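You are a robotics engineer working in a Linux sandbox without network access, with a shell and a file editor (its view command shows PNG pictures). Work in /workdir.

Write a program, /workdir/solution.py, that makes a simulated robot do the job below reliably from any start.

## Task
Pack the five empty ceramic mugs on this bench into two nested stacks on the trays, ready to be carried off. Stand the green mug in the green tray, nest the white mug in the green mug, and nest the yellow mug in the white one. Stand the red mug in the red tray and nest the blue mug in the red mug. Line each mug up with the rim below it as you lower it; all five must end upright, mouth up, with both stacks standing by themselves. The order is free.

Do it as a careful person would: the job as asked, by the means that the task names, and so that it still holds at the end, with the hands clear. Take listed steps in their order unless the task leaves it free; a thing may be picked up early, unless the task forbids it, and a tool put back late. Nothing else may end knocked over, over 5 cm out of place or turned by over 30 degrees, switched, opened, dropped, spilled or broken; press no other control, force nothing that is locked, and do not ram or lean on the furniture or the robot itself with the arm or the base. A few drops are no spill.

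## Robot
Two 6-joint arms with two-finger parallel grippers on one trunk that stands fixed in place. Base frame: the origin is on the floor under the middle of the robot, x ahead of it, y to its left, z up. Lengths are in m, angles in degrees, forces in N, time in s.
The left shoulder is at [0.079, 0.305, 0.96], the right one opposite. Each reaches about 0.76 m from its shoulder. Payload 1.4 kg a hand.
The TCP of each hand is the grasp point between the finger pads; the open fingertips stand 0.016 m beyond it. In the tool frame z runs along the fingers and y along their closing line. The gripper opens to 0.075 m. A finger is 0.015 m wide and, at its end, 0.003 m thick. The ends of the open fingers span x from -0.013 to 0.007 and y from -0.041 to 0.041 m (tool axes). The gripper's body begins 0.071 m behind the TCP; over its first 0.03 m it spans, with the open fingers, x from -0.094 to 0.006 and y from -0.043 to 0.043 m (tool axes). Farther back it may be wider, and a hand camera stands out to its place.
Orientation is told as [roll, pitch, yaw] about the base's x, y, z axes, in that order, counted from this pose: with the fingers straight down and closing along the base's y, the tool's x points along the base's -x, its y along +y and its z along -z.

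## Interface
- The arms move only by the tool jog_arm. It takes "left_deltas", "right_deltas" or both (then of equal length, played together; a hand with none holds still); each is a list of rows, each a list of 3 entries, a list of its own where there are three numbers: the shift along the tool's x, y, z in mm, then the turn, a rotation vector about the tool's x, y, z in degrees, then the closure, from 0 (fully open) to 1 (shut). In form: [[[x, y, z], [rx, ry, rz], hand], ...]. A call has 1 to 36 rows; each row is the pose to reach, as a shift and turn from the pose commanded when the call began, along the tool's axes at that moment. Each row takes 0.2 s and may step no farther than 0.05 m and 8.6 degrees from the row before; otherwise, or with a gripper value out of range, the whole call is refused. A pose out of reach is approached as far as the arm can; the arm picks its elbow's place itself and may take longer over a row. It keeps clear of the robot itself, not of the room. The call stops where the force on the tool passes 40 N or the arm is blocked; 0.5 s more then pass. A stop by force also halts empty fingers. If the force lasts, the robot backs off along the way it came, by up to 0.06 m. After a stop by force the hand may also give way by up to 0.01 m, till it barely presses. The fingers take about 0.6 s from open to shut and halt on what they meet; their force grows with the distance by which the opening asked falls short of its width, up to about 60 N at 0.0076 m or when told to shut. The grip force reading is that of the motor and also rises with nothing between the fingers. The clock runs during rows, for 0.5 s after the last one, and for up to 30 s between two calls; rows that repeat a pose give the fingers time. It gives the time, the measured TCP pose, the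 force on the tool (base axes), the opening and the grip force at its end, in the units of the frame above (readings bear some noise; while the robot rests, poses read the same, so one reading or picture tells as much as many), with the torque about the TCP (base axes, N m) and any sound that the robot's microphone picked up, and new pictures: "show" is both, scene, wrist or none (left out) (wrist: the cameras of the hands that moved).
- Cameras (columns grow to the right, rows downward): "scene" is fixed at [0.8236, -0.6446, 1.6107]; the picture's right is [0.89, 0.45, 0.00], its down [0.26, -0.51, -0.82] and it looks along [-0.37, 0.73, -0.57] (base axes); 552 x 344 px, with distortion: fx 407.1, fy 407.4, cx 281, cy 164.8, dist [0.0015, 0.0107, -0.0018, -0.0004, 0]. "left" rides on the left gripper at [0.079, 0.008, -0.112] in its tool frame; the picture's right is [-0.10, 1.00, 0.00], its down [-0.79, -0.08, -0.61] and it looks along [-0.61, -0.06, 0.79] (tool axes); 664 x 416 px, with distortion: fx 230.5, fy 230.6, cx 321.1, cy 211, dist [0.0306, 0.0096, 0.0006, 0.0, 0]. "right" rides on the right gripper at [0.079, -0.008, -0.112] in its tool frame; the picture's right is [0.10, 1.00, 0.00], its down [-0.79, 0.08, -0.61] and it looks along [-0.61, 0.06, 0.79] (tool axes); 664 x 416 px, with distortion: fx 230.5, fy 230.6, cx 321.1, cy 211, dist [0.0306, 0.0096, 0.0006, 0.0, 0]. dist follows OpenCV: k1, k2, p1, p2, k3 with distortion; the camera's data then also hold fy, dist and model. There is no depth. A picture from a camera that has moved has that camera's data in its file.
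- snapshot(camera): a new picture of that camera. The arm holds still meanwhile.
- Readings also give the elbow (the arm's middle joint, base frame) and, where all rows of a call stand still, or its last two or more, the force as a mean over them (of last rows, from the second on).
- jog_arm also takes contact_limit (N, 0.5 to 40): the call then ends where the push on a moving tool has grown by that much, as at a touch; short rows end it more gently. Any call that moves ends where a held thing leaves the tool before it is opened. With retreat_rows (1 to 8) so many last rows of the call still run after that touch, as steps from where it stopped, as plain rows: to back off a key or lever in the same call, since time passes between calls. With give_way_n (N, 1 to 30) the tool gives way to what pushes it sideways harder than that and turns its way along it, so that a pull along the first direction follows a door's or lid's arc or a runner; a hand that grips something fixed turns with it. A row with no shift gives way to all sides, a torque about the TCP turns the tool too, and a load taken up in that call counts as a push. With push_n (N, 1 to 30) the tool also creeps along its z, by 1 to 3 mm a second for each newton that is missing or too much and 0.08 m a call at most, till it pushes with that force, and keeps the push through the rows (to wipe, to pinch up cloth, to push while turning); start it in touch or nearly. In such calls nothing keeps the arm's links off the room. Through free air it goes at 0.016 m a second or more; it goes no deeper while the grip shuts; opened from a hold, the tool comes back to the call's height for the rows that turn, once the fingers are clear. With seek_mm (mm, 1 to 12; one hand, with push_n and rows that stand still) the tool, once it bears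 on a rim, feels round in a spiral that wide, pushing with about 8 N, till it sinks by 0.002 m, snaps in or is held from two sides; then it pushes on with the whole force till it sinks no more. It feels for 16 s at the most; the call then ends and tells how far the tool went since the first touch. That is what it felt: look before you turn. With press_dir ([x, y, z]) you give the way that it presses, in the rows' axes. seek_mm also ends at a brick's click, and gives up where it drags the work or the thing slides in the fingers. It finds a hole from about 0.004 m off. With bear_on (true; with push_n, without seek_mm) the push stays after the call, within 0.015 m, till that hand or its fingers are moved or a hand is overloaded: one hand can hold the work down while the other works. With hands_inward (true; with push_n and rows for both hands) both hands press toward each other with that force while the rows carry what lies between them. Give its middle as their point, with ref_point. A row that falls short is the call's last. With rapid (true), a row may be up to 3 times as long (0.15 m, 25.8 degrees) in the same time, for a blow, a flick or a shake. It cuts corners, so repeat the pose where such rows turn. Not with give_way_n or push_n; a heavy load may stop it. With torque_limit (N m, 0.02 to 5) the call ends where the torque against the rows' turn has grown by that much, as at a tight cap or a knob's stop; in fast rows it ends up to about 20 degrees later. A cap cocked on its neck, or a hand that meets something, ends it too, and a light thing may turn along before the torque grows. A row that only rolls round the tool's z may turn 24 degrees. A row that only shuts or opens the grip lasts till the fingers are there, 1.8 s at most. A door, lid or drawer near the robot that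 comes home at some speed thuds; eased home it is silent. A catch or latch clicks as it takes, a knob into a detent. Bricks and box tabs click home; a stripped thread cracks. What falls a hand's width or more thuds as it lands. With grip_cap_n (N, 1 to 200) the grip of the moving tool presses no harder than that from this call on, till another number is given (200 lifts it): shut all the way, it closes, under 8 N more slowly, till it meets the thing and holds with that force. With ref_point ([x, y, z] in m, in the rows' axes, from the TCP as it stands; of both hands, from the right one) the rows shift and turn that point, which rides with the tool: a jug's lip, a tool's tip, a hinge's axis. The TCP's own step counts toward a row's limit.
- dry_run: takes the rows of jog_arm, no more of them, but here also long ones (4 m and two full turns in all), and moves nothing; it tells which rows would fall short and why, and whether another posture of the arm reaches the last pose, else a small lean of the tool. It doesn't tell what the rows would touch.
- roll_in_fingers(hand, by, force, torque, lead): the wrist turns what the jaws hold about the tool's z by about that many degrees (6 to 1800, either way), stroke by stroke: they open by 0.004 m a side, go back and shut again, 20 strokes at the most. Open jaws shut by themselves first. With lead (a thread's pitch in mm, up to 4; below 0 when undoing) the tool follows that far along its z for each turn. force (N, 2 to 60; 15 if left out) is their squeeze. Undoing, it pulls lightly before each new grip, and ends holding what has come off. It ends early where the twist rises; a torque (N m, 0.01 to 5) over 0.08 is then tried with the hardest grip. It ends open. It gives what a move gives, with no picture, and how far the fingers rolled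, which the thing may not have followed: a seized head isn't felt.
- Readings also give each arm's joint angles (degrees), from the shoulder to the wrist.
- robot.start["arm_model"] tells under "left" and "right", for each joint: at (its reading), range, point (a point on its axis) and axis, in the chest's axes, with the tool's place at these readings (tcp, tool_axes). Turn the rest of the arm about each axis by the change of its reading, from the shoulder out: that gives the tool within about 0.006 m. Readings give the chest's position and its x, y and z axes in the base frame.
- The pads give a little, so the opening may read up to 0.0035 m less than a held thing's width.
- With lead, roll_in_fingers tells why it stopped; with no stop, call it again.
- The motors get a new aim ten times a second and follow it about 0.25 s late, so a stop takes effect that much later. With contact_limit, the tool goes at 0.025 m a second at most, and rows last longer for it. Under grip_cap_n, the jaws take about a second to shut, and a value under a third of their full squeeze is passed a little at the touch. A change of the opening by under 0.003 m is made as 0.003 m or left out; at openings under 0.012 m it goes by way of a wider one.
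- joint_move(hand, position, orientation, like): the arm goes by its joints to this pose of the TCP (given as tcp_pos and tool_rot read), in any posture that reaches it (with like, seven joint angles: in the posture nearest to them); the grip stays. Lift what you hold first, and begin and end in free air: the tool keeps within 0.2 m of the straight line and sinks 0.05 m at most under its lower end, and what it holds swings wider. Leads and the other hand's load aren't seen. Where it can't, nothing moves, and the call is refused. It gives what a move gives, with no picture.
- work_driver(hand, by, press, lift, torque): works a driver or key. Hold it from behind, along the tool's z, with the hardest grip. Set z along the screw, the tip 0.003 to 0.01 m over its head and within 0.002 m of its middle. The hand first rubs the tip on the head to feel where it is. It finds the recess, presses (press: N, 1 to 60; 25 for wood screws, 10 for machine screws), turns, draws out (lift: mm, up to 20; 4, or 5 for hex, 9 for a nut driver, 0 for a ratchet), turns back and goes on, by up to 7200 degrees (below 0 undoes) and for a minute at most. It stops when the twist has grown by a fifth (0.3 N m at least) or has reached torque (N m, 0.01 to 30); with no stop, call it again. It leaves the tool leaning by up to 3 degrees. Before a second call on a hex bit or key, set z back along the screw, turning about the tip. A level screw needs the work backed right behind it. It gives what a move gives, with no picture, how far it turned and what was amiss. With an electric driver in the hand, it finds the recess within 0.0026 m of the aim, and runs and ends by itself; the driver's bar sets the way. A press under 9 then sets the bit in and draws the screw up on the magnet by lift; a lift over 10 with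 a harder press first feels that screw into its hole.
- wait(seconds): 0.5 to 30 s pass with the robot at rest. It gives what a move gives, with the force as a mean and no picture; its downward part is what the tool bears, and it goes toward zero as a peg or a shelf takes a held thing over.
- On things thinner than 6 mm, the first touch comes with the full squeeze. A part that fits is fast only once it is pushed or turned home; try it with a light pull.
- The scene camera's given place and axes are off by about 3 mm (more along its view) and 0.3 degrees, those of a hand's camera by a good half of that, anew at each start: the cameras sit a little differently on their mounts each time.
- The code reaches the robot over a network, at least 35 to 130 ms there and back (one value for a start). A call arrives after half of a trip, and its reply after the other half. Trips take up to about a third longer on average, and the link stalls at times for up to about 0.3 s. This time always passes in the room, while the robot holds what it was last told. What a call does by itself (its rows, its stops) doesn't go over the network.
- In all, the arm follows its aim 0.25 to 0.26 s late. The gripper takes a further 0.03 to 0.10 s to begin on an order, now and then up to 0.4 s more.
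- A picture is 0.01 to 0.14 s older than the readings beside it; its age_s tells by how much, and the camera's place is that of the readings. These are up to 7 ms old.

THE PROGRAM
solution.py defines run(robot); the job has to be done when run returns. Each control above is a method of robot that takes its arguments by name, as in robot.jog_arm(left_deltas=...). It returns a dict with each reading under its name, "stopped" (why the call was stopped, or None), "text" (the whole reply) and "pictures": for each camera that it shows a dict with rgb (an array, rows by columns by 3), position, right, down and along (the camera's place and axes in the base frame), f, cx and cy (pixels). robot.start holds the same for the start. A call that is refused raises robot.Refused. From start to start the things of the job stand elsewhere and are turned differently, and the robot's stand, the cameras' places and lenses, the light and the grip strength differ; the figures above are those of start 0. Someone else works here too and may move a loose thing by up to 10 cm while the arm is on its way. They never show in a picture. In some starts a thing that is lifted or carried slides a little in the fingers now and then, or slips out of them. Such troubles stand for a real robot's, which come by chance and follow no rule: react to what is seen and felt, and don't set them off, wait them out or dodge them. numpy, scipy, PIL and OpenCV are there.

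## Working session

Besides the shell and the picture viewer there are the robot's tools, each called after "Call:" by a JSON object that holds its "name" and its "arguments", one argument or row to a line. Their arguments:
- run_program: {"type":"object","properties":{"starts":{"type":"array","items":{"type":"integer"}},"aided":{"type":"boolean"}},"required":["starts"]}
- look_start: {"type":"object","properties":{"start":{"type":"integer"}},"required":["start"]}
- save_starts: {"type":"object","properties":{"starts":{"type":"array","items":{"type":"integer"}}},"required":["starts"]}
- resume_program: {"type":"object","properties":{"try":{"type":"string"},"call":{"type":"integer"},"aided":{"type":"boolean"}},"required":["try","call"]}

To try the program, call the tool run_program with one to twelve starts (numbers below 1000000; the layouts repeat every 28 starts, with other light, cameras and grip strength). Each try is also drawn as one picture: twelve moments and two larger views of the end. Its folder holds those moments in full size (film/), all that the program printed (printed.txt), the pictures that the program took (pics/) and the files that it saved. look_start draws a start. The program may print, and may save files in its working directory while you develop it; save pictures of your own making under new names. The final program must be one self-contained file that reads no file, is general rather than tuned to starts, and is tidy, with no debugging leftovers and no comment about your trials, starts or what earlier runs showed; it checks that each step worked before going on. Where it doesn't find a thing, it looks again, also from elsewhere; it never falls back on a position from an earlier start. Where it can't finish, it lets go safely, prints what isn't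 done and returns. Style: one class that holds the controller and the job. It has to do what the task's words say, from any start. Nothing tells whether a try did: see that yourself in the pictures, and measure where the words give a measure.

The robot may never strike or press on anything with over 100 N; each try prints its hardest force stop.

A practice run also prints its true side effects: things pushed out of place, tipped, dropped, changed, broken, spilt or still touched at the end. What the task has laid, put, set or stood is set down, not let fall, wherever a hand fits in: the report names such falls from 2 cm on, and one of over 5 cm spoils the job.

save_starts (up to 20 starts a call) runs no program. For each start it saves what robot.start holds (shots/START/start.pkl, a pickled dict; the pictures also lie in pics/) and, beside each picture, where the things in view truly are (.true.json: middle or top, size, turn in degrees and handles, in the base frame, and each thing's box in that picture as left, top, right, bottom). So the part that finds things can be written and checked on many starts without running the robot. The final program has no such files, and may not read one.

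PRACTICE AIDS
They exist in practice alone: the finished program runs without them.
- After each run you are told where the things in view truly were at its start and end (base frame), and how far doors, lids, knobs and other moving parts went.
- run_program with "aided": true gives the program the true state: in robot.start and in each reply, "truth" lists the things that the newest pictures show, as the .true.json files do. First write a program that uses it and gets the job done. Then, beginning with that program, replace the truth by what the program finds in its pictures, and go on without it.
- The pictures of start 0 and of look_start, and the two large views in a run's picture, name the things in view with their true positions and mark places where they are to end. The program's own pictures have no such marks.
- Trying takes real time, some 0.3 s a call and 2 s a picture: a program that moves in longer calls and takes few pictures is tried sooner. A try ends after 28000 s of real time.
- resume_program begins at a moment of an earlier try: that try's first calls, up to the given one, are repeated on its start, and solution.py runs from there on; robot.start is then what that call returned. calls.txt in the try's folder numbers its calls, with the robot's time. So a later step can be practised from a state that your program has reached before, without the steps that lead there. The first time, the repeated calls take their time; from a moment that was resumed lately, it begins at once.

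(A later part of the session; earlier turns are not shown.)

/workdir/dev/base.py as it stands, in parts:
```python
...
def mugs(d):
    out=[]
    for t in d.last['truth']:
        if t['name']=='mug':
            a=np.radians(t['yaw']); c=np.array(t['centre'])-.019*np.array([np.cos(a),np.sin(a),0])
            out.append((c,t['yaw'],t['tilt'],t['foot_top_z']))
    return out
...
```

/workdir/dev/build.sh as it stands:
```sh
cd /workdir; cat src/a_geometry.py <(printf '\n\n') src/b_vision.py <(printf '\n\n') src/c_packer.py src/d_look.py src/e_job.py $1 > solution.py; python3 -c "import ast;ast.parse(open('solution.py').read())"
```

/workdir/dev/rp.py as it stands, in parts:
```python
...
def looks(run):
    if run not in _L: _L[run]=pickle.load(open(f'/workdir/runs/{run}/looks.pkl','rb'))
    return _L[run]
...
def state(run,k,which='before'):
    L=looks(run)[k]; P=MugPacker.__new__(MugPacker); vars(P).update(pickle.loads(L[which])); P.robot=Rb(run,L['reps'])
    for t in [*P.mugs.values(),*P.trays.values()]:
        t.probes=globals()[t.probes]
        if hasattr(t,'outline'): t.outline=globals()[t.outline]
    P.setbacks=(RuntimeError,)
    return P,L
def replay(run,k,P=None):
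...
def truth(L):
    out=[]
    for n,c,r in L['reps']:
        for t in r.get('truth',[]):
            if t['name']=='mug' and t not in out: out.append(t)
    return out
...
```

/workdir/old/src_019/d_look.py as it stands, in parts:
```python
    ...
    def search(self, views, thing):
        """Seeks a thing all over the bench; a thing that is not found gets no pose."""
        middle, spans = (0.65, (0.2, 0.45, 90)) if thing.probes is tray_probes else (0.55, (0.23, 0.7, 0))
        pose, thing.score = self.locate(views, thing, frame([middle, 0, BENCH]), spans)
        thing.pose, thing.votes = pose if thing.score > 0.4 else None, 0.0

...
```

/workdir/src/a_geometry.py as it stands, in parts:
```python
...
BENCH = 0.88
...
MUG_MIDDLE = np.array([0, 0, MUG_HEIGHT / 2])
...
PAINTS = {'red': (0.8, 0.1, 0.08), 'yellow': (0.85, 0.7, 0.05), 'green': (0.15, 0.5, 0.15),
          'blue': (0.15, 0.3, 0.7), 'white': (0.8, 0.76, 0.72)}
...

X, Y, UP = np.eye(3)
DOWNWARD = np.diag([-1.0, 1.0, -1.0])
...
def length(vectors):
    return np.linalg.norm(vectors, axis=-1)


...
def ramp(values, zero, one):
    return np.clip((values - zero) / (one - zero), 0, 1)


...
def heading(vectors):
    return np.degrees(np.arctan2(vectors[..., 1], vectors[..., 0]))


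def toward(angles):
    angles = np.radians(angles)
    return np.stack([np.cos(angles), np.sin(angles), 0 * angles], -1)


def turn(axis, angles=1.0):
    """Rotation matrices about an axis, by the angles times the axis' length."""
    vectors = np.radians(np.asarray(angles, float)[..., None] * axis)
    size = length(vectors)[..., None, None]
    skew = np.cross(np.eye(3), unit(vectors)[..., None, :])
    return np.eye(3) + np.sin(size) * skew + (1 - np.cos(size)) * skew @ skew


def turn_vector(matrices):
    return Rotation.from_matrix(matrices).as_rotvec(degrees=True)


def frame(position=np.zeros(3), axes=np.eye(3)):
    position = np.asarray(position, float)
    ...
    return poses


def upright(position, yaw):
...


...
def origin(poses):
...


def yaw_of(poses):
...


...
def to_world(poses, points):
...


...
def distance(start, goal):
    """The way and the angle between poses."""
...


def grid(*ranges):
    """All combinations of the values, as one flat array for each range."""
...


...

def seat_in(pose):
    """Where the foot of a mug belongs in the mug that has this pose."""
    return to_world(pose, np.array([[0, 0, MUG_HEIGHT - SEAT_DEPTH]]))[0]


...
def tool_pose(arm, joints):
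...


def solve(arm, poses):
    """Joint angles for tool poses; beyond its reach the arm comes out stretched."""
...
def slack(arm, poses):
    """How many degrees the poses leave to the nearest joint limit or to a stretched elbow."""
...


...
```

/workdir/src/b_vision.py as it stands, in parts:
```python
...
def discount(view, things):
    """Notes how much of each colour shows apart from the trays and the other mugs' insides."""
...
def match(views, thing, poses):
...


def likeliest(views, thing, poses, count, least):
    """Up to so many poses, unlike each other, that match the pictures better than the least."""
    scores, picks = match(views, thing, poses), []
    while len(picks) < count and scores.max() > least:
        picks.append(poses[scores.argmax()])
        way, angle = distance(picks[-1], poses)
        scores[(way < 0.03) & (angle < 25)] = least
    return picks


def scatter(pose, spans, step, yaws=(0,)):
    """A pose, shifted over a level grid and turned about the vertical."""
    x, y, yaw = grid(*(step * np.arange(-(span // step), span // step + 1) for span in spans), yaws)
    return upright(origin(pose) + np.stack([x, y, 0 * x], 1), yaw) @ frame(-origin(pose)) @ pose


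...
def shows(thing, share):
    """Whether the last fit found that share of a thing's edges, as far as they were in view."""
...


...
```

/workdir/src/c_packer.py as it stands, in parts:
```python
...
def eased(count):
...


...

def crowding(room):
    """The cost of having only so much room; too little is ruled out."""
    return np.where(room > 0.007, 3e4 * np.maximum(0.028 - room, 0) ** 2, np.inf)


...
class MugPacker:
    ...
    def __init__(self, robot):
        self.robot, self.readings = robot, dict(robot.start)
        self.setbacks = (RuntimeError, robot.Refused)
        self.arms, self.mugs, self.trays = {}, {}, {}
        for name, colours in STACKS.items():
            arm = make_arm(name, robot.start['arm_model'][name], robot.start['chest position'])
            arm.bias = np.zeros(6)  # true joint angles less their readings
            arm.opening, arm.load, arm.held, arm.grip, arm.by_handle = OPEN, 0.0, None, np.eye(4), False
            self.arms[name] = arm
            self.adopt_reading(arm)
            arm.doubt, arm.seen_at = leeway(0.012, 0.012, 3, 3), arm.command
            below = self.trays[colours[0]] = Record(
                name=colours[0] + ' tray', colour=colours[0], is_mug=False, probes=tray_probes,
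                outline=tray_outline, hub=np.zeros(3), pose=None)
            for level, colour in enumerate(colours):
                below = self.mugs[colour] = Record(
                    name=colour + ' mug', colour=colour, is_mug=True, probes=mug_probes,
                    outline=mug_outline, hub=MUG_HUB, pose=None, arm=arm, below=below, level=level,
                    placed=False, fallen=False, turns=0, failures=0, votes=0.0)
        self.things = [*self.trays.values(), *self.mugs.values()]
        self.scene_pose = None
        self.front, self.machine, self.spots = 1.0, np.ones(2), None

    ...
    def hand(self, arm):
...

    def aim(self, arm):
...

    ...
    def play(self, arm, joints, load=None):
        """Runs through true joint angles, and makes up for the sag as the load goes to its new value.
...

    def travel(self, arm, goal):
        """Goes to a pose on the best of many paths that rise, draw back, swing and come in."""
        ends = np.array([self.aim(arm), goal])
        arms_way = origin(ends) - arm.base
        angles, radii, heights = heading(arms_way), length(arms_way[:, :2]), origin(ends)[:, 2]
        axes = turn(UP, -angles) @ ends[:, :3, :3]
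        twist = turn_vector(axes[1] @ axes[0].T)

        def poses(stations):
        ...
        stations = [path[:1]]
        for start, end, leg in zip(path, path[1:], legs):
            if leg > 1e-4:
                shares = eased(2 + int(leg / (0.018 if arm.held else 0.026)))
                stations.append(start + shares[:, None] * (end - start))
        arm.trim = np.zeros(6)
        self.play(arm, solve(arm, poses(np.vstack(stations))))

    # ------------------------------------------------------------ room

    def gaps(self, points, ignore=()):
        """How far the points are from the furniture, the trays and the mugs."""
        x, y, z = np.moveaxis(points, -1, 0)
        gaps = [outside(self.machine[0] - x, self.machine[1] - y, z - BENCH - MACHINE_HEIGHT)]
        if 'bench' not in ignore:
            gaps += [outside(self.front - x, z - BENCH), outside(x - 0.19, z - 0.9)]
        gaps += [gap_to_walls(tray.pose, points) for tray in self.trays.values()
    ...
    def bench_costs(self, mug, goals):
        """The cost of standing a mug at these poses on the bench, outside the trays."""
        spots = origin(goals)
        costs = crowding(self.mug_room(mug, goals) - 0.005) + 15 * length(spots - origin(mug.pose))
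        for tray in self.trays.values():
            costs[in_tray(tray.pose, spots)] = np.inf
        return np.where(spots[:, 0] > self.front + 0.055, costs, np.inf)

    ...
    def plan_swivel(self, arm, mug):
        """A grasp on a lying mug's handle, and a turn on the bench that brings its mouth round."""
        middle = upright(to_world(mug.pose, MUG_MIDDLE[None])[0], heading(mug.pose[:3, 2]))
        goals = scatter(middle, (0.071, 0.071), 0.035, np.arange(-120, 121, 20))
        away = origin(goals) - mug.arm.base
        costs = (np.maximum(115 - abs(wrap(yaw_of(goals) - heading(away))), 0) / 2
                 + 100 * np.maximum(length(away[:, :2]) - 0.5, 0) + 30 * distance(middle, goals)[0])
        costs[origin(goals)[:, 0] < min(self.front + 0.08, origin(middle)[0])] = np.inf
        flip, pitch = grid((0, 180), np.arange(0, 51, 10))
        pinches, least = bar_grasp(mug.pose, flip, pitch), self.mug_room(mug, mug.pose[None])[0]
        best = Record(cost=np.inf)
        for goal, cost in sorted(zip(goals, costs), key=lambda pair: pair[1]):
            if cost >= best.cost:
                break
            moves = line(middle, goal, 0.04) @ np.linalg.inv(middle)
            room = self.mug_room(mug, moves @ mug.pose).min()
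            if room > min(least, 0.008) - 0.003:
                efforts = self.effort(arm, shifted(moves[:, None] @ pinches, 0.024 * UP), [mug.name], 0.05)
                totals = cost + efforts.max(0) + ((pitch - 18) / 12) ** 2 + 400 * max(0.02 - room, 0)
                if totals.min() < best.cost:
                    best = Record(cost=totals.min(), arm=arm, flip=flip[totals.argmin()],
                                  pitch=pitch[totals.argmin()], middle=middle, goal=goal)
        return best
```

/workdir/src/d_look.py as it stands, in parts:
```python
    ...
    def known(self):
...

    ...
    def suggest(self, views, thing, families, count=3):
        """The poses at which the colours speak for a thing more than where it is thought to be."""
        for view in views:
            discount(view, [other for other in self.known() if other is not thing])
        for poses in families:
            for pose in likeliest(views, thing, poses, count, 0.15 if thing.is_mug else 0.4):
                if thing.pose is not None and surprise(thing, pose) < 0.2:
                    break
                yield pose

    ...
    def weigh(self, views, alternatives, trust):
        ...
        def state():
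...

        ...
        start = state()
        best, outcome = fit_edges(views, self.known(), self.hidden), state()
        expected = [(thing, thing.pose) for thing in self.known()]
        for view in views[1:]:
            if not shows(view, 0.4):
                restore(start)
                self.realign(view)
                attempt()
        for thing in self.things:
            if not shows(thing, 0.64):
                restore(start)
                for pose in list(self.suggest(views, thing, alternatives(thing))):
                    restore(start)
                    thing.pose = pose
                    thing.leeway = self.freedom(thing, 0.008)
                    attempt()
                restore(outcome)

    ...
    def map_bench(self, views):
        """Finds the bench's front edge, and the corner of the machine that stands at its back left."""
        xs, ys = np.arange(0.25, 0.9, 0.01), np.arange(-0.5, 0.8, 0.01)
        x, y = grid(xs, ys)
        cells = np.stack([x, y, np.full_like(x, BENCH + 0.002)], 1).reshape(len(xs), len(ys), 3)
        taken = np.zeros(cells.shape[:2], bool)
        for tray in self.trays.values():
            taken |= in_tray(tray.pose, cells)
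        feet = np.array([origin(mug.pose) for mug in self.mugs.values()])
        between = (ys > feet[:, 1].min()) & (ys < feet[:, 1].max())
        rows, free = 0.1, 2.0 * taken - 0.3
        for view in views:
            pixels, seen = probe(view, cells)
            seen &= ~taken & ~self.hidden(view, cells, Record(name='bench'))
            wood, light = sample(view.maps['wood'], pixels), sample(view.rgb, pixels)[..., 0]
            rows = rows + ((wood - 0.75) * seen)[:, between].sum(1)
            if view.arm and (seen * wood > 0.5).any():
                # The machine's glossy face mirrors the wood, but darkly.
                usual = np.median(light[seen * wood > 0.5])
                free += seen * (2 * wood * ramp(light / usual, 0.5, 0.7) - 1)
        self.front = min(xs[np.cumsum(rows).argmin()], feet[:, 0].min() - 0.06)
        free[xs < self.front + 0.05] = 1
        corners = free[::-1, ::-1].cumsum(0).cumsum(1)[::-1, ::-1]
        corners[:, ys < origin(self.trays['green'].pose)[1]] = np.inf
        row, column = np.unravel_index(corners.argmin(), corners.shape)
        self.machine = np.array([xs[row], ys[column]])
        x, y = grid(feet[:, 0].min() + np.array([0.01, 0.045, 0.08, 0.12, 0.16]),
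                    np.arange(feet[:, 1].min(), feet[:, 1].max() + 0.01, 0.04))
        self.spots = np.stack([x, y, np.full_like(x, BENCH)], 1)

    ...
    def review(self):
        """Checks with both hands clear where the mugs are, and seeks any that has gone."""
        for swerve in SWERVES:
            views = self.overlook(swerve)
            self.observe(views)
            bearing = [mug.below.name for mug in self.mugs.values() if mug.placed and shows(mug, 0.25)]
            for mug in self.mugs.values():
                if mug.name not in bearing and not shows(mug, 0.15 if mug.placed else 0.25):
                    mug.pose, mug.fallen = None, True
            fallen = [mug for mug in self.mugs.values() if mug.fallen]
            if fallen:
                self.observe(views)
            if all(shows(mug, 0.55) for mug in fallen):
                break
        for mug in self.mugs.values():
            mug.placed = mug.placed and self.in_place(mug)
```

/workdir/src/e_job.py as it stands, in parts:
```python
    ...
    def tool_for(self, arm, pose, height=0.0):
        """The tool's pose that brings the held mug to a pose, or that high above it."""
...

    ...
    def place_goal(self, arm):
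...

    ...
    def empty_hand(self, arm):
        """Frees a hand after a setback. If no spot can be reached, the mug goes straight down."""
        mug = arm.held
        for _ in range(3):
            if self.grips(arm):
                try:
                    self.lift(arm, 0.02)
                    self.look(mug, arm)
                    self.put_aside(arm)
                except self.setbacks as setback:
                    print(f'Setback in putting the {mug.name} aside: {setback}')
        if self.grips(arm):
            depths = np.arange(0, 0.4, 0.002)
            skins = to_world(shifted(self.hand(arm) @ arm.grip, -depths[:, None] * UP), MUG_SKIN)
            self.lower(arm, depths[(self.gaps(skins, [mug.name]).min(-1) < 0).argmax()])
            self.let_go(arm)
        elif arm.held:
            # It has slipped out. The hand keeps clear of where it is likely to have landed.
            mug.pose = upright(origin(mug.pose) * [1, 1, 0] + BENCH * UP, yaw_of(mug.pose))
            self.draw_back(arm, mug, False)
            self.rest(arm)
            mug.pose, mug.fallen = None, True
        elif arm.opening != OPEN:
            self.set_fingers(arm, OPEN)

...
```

```bash
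cd /workdir && sed -n 211,216p runs/030_start114/calls.txt | cut -c1-300; cat > /tmp/u.py <<'E'
import sys,re; sys.path.insert(0,'/workdir/dev')
from bench import *
for run in ['029_start114','029_start115','029_start119','029_start121','029_start14','030_start114','030_start115','030_start118','030_start119']:
    lines=open(f'runs/{run}/log.txt').read().split('\n')
    for i,l in enumerate(lines):
        if 'held thing left' in l:
            row=int(re.search(r'row (\d+)',l).group(1))
            k=int([re.search(r'review#(\d+)',x).group(1) for x in lines[i:] if 'review#' in x][0])
            P,_=state(run,k-1,'after'); arm=[a for a in P.arms.values() if a.held]
            L=looks(run)[k]; T=truth(L); T0=truth(looks(run)[k-1])
            if not arm: print(run,'in lift'); continue
            arm=arm[0]; m=arm.held; mid=to_world(m.pose,np.array([[.0188,0,.0475]]))[0]
            others=[to_world(o.pose,np.array([[.0188,0,.0475]]))[0] for o in P.mugs.values() if o is not m]
            t=max(T,key=lambda t:min(length(o-t['centre']) for o in others))
            # replay the carry
            rows=[]
            P.play=lambda a,j,load=None: rows.append(j)
            try:
                goal=P.place_goal(arm) if arm.by_handle else None
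                P.travel(arm,P.tool_for(arm,goal,0.03 if m.level else 0.045))
                tr=to_world(tool_pose(arm,rows[0])@arm.grip,np.array([[.0188,0,.0475]]))[:,0]
                at=tr[max(row-2,0)]
                s=f'n{len(tr)} foot heights {1000*(tr[:12,2]-BENCH-.0475)} at {100*at[:2]} moved {100*(np.array(t["centre"])-at)[:2]}'
            except Exception as e: s=str(e)
            print(run,m.colour,'row',row,'yaw %.0f'%yaw_of(m.pose),'front %.2f'%P.front,s,'tilt',t.get('tilt'))
E
python3 /tmp/u.py
```

```text
211 435.5 s snapshot
212 435.8 s snapshot
213 443.7 s jog_arm
214 444.5 s joint_move
215 446.2 s jog_arm
216 448.2 s jog_arm
029_start114 in lift
029_start115 red row 7 yaw -127 front 0.32 n24 foot heights [24.7 30.6 46.  65.  80.4 86.2 86.2 86.2 86.1 86.1 86.  86. ] at [45.4 -5.7] moved [-2.7 -9.8] tilt 89
029_start119 white row 7 yaw -156 front 0.38 n28 foot heights [ 21.2  25.1  36.6  54.1  75.5  98.4 119.9 137.4 148.8 152.8 152.8 152.8] at [55.4 32.3] moved [-5.4 -9. ] tilt 89
029_start121 white row 7 yaw -162 front 0.32 n33 foot heights [24.8 26.9 32.7 40.6 48.6 54.4 56.5 57.5 60.4 65.1 71.3 78.6] at [43.2 48.8] moved [-4.9  4.7] tilt 89
029_start14 red row 6 yaw -99 front 0.38 n32 foot heights [23.8 31.2 46.  53.4 53.4 53.4 53.4 53.5 53.5 53.6 53.7 53.8] at [ 44.5 -25.2] moved [10.8 61.9] tilt 0
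030_start114 white row 8 yaw -177 front 0.46 n22 foot heights [ 26.4  29.4  37.9  51.1  67.2  84.3 100.4 113.5 122.1 125.1 125.1 125.1] at [58.5 17.2] moved [17833.2  1091.4] tilt 58
030_start115 red row 7 yaw -130 front 0.32 n23 foot heights [22.8 28.6 43.9 62.7 78.  83.8 83.8 83.8 83.8 83.8 83.8 83.7] at [45.5 -5.5] moved [ -2.9 -10.2] tilt 89
030_start115 white row 7 yaw -166 front 0.32 n24 foot heights [  7.6  15.5  31.2  39.1  41.2  47.3  56.8  68.8  82.1  95.4 107.4 116.9] at [44.7 34. ] moved [-3.7  0.6] tilt 0
030_start118 blue row 23 yaw -3 front 0.26 matmul: Input operand 1 does not have enough dimensions (has 0, gufunc core with signature (n?,k),(k,m?)->(n?,m?) requires 1) tilt 0
030_start118 blue row 8 yaw 157 front 0.26 n20 foot heights [ 25.5  27.5  33.4  42.7  54.6  68.2  82.4  96.  107.9 117.2 123.1 125.1] at [ 50.1 -25.6] moved [-2.4  8. ] tilt 89
030_start119 blue row 7 yaw 100 front 0.38 n31 foot heights [27.2 32.8 47.5 65.6 80.3 85.9 86.  86.5 87.3 88.3 89.6 91.2] at [ 49.1 -41.2] moved [ 3.3 11.2] tilt 89
030_start119 yellow row 6 yaw -158 front 0.38 n27 foot heights [ 25.6  33.3  48.6  56.3  58.3  64.2  73.8  86.4 101.6 118.6 136.4 154.2] at [44.2  4.5] moved [-2.8 -0.8] tilt 0
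```

```bash
cd /workdir && python3 dev/rp.py 030_start14 - 0.16 0; cat dev/tsv.py dev/par.sh
```

```text
"""replay the surveys of logged runs: errors against the truth"""
import sys; sys.path.insert(0,'/workdir/dev')
from seq import *
for run in sys.argv[1:]:
    if looks(run)[0]['name']!='survey': continue
    t=time.process_time(); P=fresh(run)
    try: V,L=do(P,run,0)
    except Exception as e: print(run,'EXC',repr(e)); continue
    T=[t for n,c,r in L['reps'] for t in r['truth']]
    s=f'{run} v{len(V)} {time.process_time()-t:.0f}s'
    for x in P.things:
        s+=' '+x.name[0]+x.name.split()[1][0]
        if x.pose is None: s+='?'; continue
        if x.is_mug:
            M=[t for t in T if t['name']=='mug']; d=[length(true_mid(t)[:2]-origin(x.pose)[:2]) for t in M]; t=M[np.argmin(d)]
            s+=f'{1000*min(d):.0f}/{wrap(yaw_of(x.pose)-t["yaw"]):.0f}'
        else:
            t=[t for t in T if t['name']==('passed tray' if x.colour=='green' else 'repair tray')][0]
            s+=f'{1000*length(np.array((t.get("top") or t["centre"])[:2])-origin(x.pose)[:2]):.0f}/{wrap(2*(yaw_of(x.pose)-t["yaw"]))/2:.0f}'
        s+=f'({x.found/max(x.in_view,1):.1f})'
    print(s,f'front {P.front:.2f} mach',P.machine*100,flush=True)
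# par.sh script args... : two processes
s=$1; shift; printf '%s\n' "$@" | OMP_NUM_THREADS=1 OPENBLAS_NUM_THREADS=1 xargs -P 2 -n 1 python3 $s
```

View /workdir/dev/s.png

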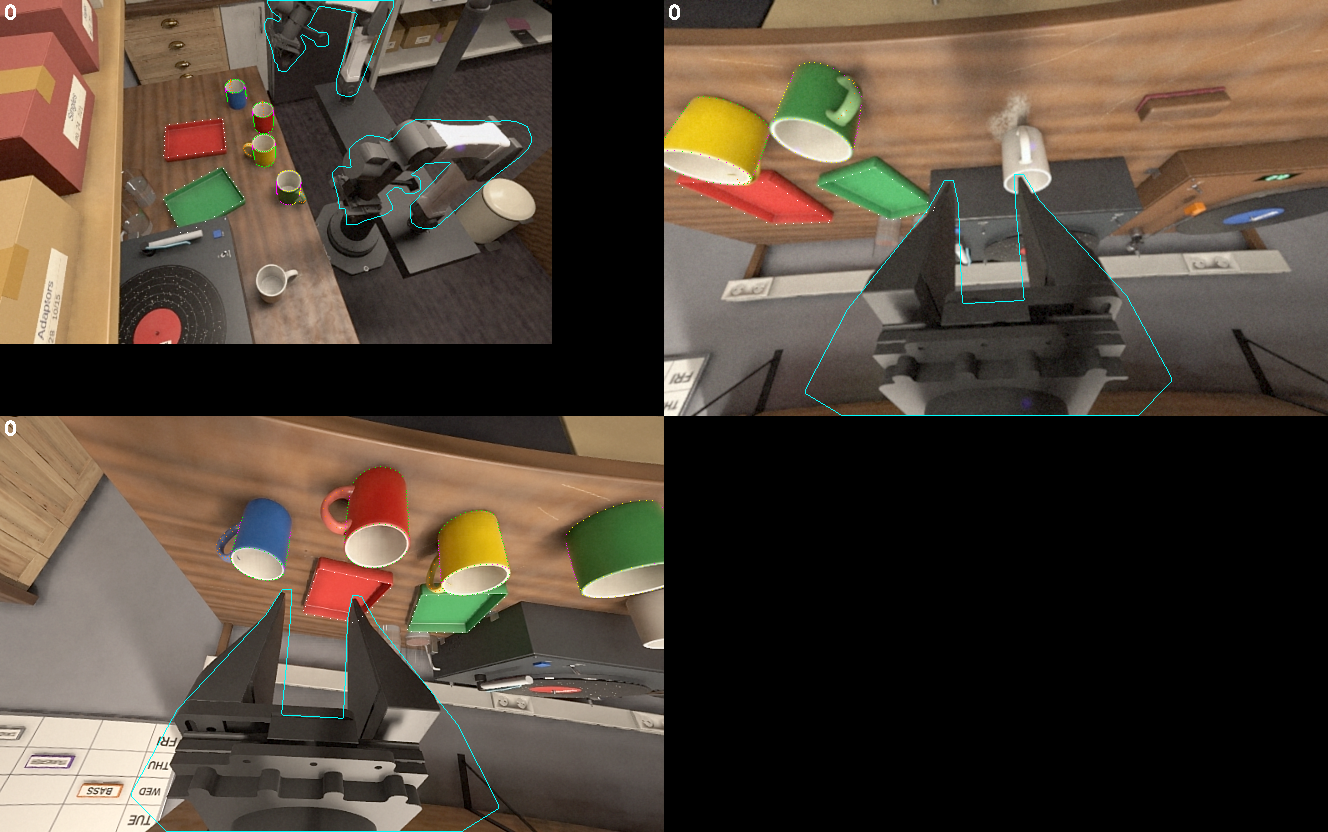

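```bash
cd /workdir && python3 - <<'E'
p='src/d_look.py'; s=open(p).read()
s=s.replace('''        for view in views:
            discount(view, [other for other in self.known() if other is not thing])
        for poses in families:
            for pose in likeliest(views, thing, poses, count, 0.15 if thing.is_mug else 0.4):
''','''        others = [other for other in self.known() if other is not thing]
        for view in views:
            discount(view, others)
        for poses in families:
            for other in others if thing.is_mug else ():
                if other.is_mug:
                    poses = poses[length(middle_of(poses) - middle_of(other.pose)) > 0.06]
            for pose in likeliest(views, thing, poses, count, 0.15 if thing.is_mug else 0.4):
''')
s=s.replace('''            for thing in self.things:
                thing.pose = None
                for thing.pose in''','''            for thing in self.things:
                thing.pose = None
            for thing in self.things:
                for thing.pose in''')
s=s.replace('''            if all(shows(mug, 0.55) for mug in fallen):
                break
        for mug in self.mugs.values():
''','''            if all(shows(mug, 0.55) for mug in fallen):
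                break
        for mug in self.mugs.values():
            if mug.fallen and not shows(mug, 0.35):
                mug.pose = None
''')
open(p,'w').write(s)

p='src/c_packer.py'; s=open(p).read()
s=s.replace('''        self.things = [*self.trays.values(), *self.mugs.values()]
''','''        self.things = [*self.trays.values(), *(self.mugs[colour] for colour in PAINTS)]
''')
s=s.replace("upright(to_world(mug.pose, MUG_MIDDLE[None])[0], heading","upright(middle_of(mug.pose), heading")
open(p,'w').write(s)

p='src/a_geometry.py'; s=open(p).read()
s=s.replace('''def seat_in(pose):''','''def middle_of(poses):
    return to_world(poses, MUG_MIDDLE[None])[..., 0, :]


def seat_in(pose):''')
open(p,'w').write(s)

p='src/b_vision.py'; s=open(p).read()
s=s.replace('''    scores, picks = match(views, thing, poses), []
    while len(picks) < count and scores.max() > least:''','''    scores, picks = match(views, thing, poses), []
    while len(picks) < count and scores.max() > least:''')
open(p,'w').write(s)

p='src/e_job.py'; s=open(p).read()
s=s.replace("mug.pose = upright(origin(mug.pose) * [1, 1, 0] + BENCH * UP, yaw_of(mug.pose))\n            self.draw_back","last = self.hand(arm) @ arm.grip\n            mug.pose = upright(origin(last) * [1, 1, 0] + BENCH * UP, yaw_of(last))\n            self.draw_back")
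open(p,'w').write(s)
E
cat dev/seq.py | head -30; grep -n "PAINTS" src/*.py
```

```text
"""sequential replay of a run's looks with the present estimator"""
import sys; sys.path.insert(0,'/workdir/dev')
from bench import *
import copy
def fresh(run):
    B,L=state(run,0); P=B
    for a in P.arms.values():
        a.doubt,a.seen_at=leeway(.012,.012,3,3),a.command
    for t in P.trays.values(): vars(t).update(name=t.colour+' tray',is_mug=False,outline=tray_outline,hub=np.zeros(3),pose=None)
    for t in P.mugs.values(): vars(t).update(name=t.colour+' mug',is_mug=True,outline=mug_outline,hub=MUG_HUB,pose=None,votes=0.,fallen=False)
    P.things=[*P.trays.values(),*P.mugs.values()]
    return P
def carry_over(P,run,k):
    """emulates what the job did between look k-1 and look k"""
    A,_=state(run,k-1,'after'); B,L=state(run,k); P.readings=dict(B.readings)
    for n,a in P.arms.items():
        b,o=B.arms[n],A.arms[n]
        if b.held and not a.held:
            m=a.held=P.mugs[b.held.colour]; hand=A.mugs[m.colour].pose@np.linalg.inv(b.grip)
            a.grip=np.linalg.inv(tool_pose(a,solve(a,hand)-b.bias+a.bias))@m.pose; a.by_handle=b.by_handle
        elif a.held and not b.held:
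            m=a.held; a.held=None; bp=B.mugs[m.colour].pose
            if bp is None: m.pose=None; m.fallen=True; continue
            if not np.allclose(bp,A.mugs[m.colour].pose):
                ap=A.mugs[m.colour].pose
                m.pose=upright(origin(bp)+(pivot(m)-to_world(ap,MUG_HUB[None])[0])*[1,1,0],yaw_of(bp)+yaw_of(m.pose)-yaw_of(ap))
            m.leeway,m.votes,m.fallen=P.freedom(m,.005),.5*np.exp(-.5*(SPINS/20)**2),False
    for c,m in P.mugs.items():
        if B.mugs[c].placed and not A.mugs[c].placed:
            try: P.settle(m)
src/a_geometry.py:34:PAINTS = {'red': (0.8, 0.1, 0.08), 'yellow': (0.85, 0.7, 0.05), 'green': (0.15, 0.5, 0.15),
src/b_vision.py:197:    tones, paint, band = np.sqrt(view.rgb), unit(np.sqrt(PAINTS[mug.colour])), 0
src/c_packer.py:63:        self.things = [*self.trays.values(), *(self.mugs[colour] for colour in PAINTS)]
```

```bash
cd /workdir && python3 - <<'E'
p='src/c_packer.py'; s=open(p).read()
a=s.index('    def travel(self, arm, goal):'); b=s.index('    # ------------------------------------------------------------ room')
s=s[:a]+'''    def peril(self, arm, poses):
        """The cost of carrying a mug at these poses: it should keep low and away from the edge."""
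        x, _, z = np.moveaxis(origin(poses @ arm.grip), -1, 0)
        drop = np.maximum(z - BENCH - CARRY_HEIGHT, 0) * (1 + 2 * ramp(x - self.brink, 0.16, 0))
        return 17 * drop + 250 * np.maximum(self.brink + 0.02 - x, 0)

    def travel(self, arm, goal):
        """Goes to a pose on the best of many paths."""
        ends = np.array([self.aim(arm), goal])
        low = BENCH + CARRY_HEIGHT + origin(ends[0])[2] - origin(ends[0] @ arm.grip)[2]
        paths, poses = routes(arm, ends, low)
        ways, turns = distance(poses(paths[:, :-1]), poses(paths[:, 1:]))
        legs = np.maximum(ways, turns / 220)
        costs = 10 * legs.sum(1)
        for share in (0.1, 0.3, 0.5, 0.7, 0.9) if arm.held else ():
            stations = paths[:, :-1] + share * np.diff(paths, axis=1)
            costs += 2 * (legs * self.peril(arm, poses(stations))).sum(1)
        least, best = min(0.02, self.room(arm, ends).min()), Record(cost=np.inf)
        for index in np.argsort(costs):
            if costs[index] > best.cost:
                break
            marks = np.r_[0, np.cumsum(legs[index] + 1e-9)]
            spots = np.linspace(0, marks[-1], 3 + int(marks[-1] / 0.012))
            track = poses(np.stack([np.interp(spots, marks, row) for row in paths[index].T], 1))
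            if slack(arm, track).min() < min(0, slack(arm, ends).min()) - 0.5:
                continue
            room = self.room(arm, track)
            cost = (costs[index] + 400 * (least - min(room.min(), least))
                    + 10 * np.maximum(0.035 - room, 0).sum())
            if room.min() > min(least, 0.01) - 0.003 and cost < best.cost:
                best = Record(cost=cost, path=paths[index], legs=legs[index])
        if not np.isfinite(best.cost):
            raise RuntimeError('no free path')
        stations = [best.path[:1]]
        for start, end, leg in zip(best.path, best.path[1:], best.legs):
            if leg > 1e-4:
                shares = eased(2 + int(leg / (0.018 if arm.held else 0.026)))
                stations.append(start + shares[:, None] * (end - start))
        arm.trim = np.zeros(6)
        self.play(arm, solve(arm, poses(np.vstack(stations))))

'''+s[b:]
s=s.replace('''def crowding(room):''','''def routes(arm, ends, low):
    """Paths between two tool poses that rise, draw back, swing and come in; with a mug in the hand
    they may first go a part of the way at the low height. A path is a row of stations: angle and
    radius from the arm's base, height, and share of the twist. Also gives a function that turns
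    stations into poses."""
    outward = origin(ends) - arm.base
    angles, radii, heights = heading(outward), length(outward[:, :2]), origin(ends)[:, 2]
    axes = turn(UP, -angles) @ ends[:, :3, :3]
    twist = turn_vector(axes[1] @ axes[0].T)

    def poses(stations):
        angle, radius, height, share = np.moveaxis(stations, -1, 0)
        position = arm.base * [1, 1, 0] + radius[..., None] * toward(angle) + height[..., None] * UP
        return frame(position, turn(UP, angle) @ turn(twist, share) @ axes[0])

    first, last = zip(angles, radii, heights, (0, 1))
    vias = [(np.interp(swing, (0, 1), angles), np.interp(stretch, (0, 1), radii),
             max(low, heights[0]), (swing + stretch) / 2)
            for swing, stretch in product((0, 0.25, 0.5, 0.75), repeat=2) if arm.held]
    paths = set()
    for via, height, rise, early in product([first] + vias[1:], BENCH + CRUISE_HEIGHTS, (0, 1),
                                            (0,) if arm.held else (0, 0.5)):
        angle, radius, level, share = via
        top = np.maximum([level, heights[1]], max(height, rise * max(level, heights[1])))
        for limit in (1, 0.5, 0.43, 0.36) if via is first else (1,):
            paths.add((first, via, (angle, radius, top[0] if rise else level, share),
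                       (angle, min(radius, limit), top[0], share + early),
                       (angles[1], min(radii[1], limit), top[1], 1 - early),
                       (angles[1], radii[1], top[1] if rise else heights[1], 1), last))
    return np.array(sorted(paths)), poses


def crowding(room):''')
s=s.replace("self.front, self.machine, self.spots = 1.0, np.ones(2), None","self.front, self.brink, self.machine, self.spots = 1.0, 0.0, np.ones(2), None")
s=s.replace("spots[:, 0] > self.front + 0.055","spots[:, 0] > self.brink")
s=s.replace("min(self.front + 0.08, origin(middle)[0])","min(self.brink + 0.03, origin(middle)[0])")
s=s.replace('''        self.things = [*self.trays''','''        # The white mug is sought last, when the pale insides of the others are known.
        self.things = [*self.trays''')
open(p,'w').write(s)

p='src/a_geometry.py'; s=open(p).read()
s=s.replace('''X, Y, UP = np.eye(3)''','''# Heights above the bench: of a carried mug's foot where nothing is in its way, and of the tool.
CARRY_HEIGHT, CRUISE_HEIGHTS = 0.033, np.array([0, 0.12, 0.15, 0.18, 0.22, 0.26, 0.31])

X, Y, UP = np.eye(3)''')
open(p,'w').write(s)

p='src/d_look.py'; s=open(p).read()
s=s.replace('''        x, y = grid(feet[:, 0].min() + np.array([0.01, 0.045, 0.08, 0.12, 0.16]),''','''        self.brink = feet[:, 0].min() - 0.01  # no mug is put nearer to the edge than this
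        x, y = grid(self.brink + np.array([0.02, 0.055, 0.09, 0.13, 0.17]),''')
s=s.replace('''            for other in others if thing.is_mug else ():
                if other.is_mug:
                    poses = poses[length(middle_of(poses) - middle_of(other.pose)) > 0.06]
            for pose in likeliest(views, thing, poses, count, 0.15 if thing.is_mug else 0.4):
''','''            scores = match(views, thing, poses) - (0.15 if thing.is_mug else 0.4)
            for other in others:
                if thing.is_mug and other.is_mug:
                    scores[length(middle_of(poses) - middle_of(other.pose)) < 0.06] = 0
            for pose in likeliest(poses, scores, count):
''')
open(p,'w').write(s)

p='src/b_vision.py'; s=open(p).read()
a=s.index('def likeliest('); b=s.index('def scatter(')
s=s[:a]+'''def likeliest(poses, scores, count):
    """Up to so many of the poses that score above zero, the best first and unlike each other."""
    picks = []
    while len(picks) < count and scores.max() > 0:
        picks.append(poses[scores.argmax()])
        way, angle = distance(picks[-1], poses)
        scores = np.where((way < 0.03) & (angle < 25), 0, scores)
    return picks


'''+s[b:]
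open(p,'w').write(s)

p='dev/rp.py'; s=open(p).read()
s=s.replace("    P.setbacks=(RuntimeError,)\n","    P.setbacks=(RuntimeError,); P.things=[*P.trays.values(),*(P.mugs[c] for c in PAINTS)]\n    if not hasattr(P,'brink'): P.brink=0 if P.spots is None else P.spots[:,0].min()-.02\n")
open(p,'w').write(s)
p='dev/seq.py'; s=open(p).read()
s=s.replace("P.things=[*P.trays.values(),*P.mugs.values()]","P.things=[*P.trays.values(),*(P.mugs[c] for c in PAINTS)]")
open(p,'w').write(s)
E
cat > dev/tpath.py <<'E'
"""laden paths of logged runs with the present planner"""
import sys,re; sys.path.insert(0,'/workdir/dev')
from bench import *
for run in sys.argv[1:]:
    prev=False
    for k,L in enumerate(looks(run)):
        P,_=state(run,k,'after'); arm=[a for a in P.arms.values() if a.held]
        if arm and not prev and arm[0].by_handle:
            a=arm[0]; m=a.held; rows=[]; P.play=lambda a,j,load=None: rows.append(j); t=time.process_time()
            try:
                P.travel(a,P.tool_for(a,P.place_goal(a),0.03 if m.level else 0.045))
                poses=tool_pose(a,rows[0]); tr=origin(poses@a.grip)
                print(run,k,m.colour,f'{time.process_time()-t:.1f}s room {1000*P.room(a,poses).min():.0f} n{len(tr)} h',' '.join('%.0f'%(100*(z-BENCH)) for z in tr[::2,2]))
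            except RuntimeError as e: print(run,k,m.colour,e)
        prev=bool(arm)
E
bash dev/par.sh dev/tpath.py 030_start112 030_start114 030_start115 030_start116 030_start118 030_start119 030_start120 030_start121
```

```text
030_start114 8 red 1.5s room 24 n18 h 3 5 6 6 6 6 5 5 5
030_start114 13 blue 1.1s room 24 n24 h 2 3 3 3 5 9 12 12 12 12 12 12
030_start114 28 green 1.0s room 24 n23 h 2 3 3 3 5 5 5 5 5 5 5 5
030_start114 44 white 1.1s room 24 n24 h 3 3 3 4 8 11 12 12 12 12 12 13
030_start112 8 red 1.3s room 24 n25 h 3 3 3 4 5 5 5 5 5 5 5 5 5
030_start112 18 blue 1.4s room 25 n21 h 3 4 6 9 12 13 13 13 13 13 13
030_start112 33 green 1.4s room 23 n24 h 2 3 3 4 5 5 5 5 5 5 5 5
030_start112 43 white 1.0s room 23 n22 h 2 3 5 7 10 12 13 13 13 13 13
030_start112 58 yellow 1.5s room 24 n30 h 2 3 3 3 3 5 8 13 17 20 22 22 22 22 22
030_start116 3 red 1.4s room 24 n24 h 2 3 3 4 5 5 5 5 5 5 5 5
030_start116 13 blue 1.1s room 23 n24 h 2 3 5 7 9 11 12 13 13 13 13 13
030_start116 29 green 1.2s room 23 n23 h 2 3 3 4 6 6 6 6 6 6 6 5
030_start116 39 white 1.2s room 23 n22 h 2 5 6 6 8 10 11 12 13 13 13
030_start116 54 yellow 1.4s room 20 n30 h 2 3 3 3 3 4 6 10 15 18 20 20 21 21 22
030_start115 8 red 1.4s room 22 n22 h 2 3 4 5 5 5 5 5 5 5 5
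030_start115 17 green 1.3s room 26 n23 h 3 3 3 4 6 6 6 6 6 6 6 5
030_start115 27 white 1.2s room 3 n22 h 1 1 3 5 8 10 12 13 13 13 13
030_start115 36 red 1.5s room 23 n24 h 2 3 3 4 5 5 5 5 5 5 5 5
030_start115 46 blue 1.0s room 23 n20 h 2 3 5 8 11 12 13 13 13 13
030_start115 55 white 1.1s room 24 n22 h 3 3 5 8 11 12 13 13 13 13 13
030_start115 66 white 0.6s room 13 n6 h 12 12 12
030_start115 80 yellow 1.3s room 21 n32 h 3 3 3 3 3 3 5 8 13 17 20 20 20 21 21 22
030_start115 91 white 0.5s room 14 n4 h 12 12
030_start115 101 white 0.6s room 13 n5 h 12 12 13
030_start115 112 yellow 1.7s room 23 n25 h 2 3 6 10 14 18 21 22 22 22 22 22 22
030_start118 3 red 1.6s room 23 n22 h 2 3 3 4 5 5 5 5 5 5 5
030_start118 12 green 1.5s room 24 n20 h 2 5 6 6 6 6 6 6 5 5
030_start118 22 white 1.1s room 22 n23 h 2 3 3 3 5 9 11 12 12 12 12 13
030_start118 35 yellow 1.8s room 19 n28 h 3 3 3 4 6 10 15 18 20 20 20 21 21 22
030_start118 49 blue 1.1s room 25 n20 h 3 3 5 8 11 12 13 13 13 13
030_start118 62 blue 1.2s room 24 n18 h 2 4 7 10 12 13 13 13 13
030_start119 3 red 1.4s room 24 n20 h 2 5 6 6 6 6 6 6 6 5
030_start119 13 blue 1.2s room 24 n33 h 3 3 3 3 3 3 3 3 4 7 11 12 12 12 12 12 13
030_start119 24 green 1.5s room 24 n20 h 2 5 6 6 6 6 6 6 5 5
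030_start119 34 white 1.3s room 23 n22 h 2 3 3 5 9 12 12 12 12 12 12
030_start119 48 yellow 2.0s room 23 n28 h 3 3 3 5 8 12 16 19 21 22 22 22 22 22
030_start119 61 blue 1.0s room 23 n25 h 2 3 4 5 7 9 11 12 12 13 13 13 13
030_start119 71 yellow 2.0s room 22 n27 h 2 3 5 8 11 15 18 20 22 22 22 22 22 22
030_start120 8 red 1.7s room 25 n28 h 3 3 3 3 3 5 6 6 6 6 6 6 6 5
030_start120 18 blue 1.3s room 24 n26 h 2 3 4 5 7 9 11 12 12 13 13 13 13
030_start120 35 green 1.8s room 18 n17 h 2 3 5 5 5 5 5 5 5
030_start120 45 white 1.3s room 25 n25 h 3 3 4 5 7 9 11 12 12 13 13 13 13
030_start120 57 yellow 2.2s room 20 n32 h 2 3 3 3 5 8 13 17 19 20 20 20 21 21 21 22
030_start121 3 red 1.3s room 25 n26 h 3 3 3 3 5 6 6 6 6 6 6 6 5
030_start121 8 blue 1.0s room 27 n24 h 3 3 5 7 9 11 12 13 13 13 13 13
030_start121 22 green 1.4s room 22 n23 h 2 3 3 4 5 5 5 5 6 6 6 5
030_start121 27 white 1.9s room 24 n34 h 2 2 2 2 3 4 6 9 11 12 13 13 13 13 13 13 13
030_start121 45 yellow 1.6s room 20 n33 h 3 3 3 3 3 3 5 8 13 17 19 20 20 21 21 22 22
030_start121 56 white 0.6s room 17 n4 h 12 12
030_start121 65 yellow 1.9s room 26 n23 h 3 4 7 11 16 19 21 22 22 22 22 22
```

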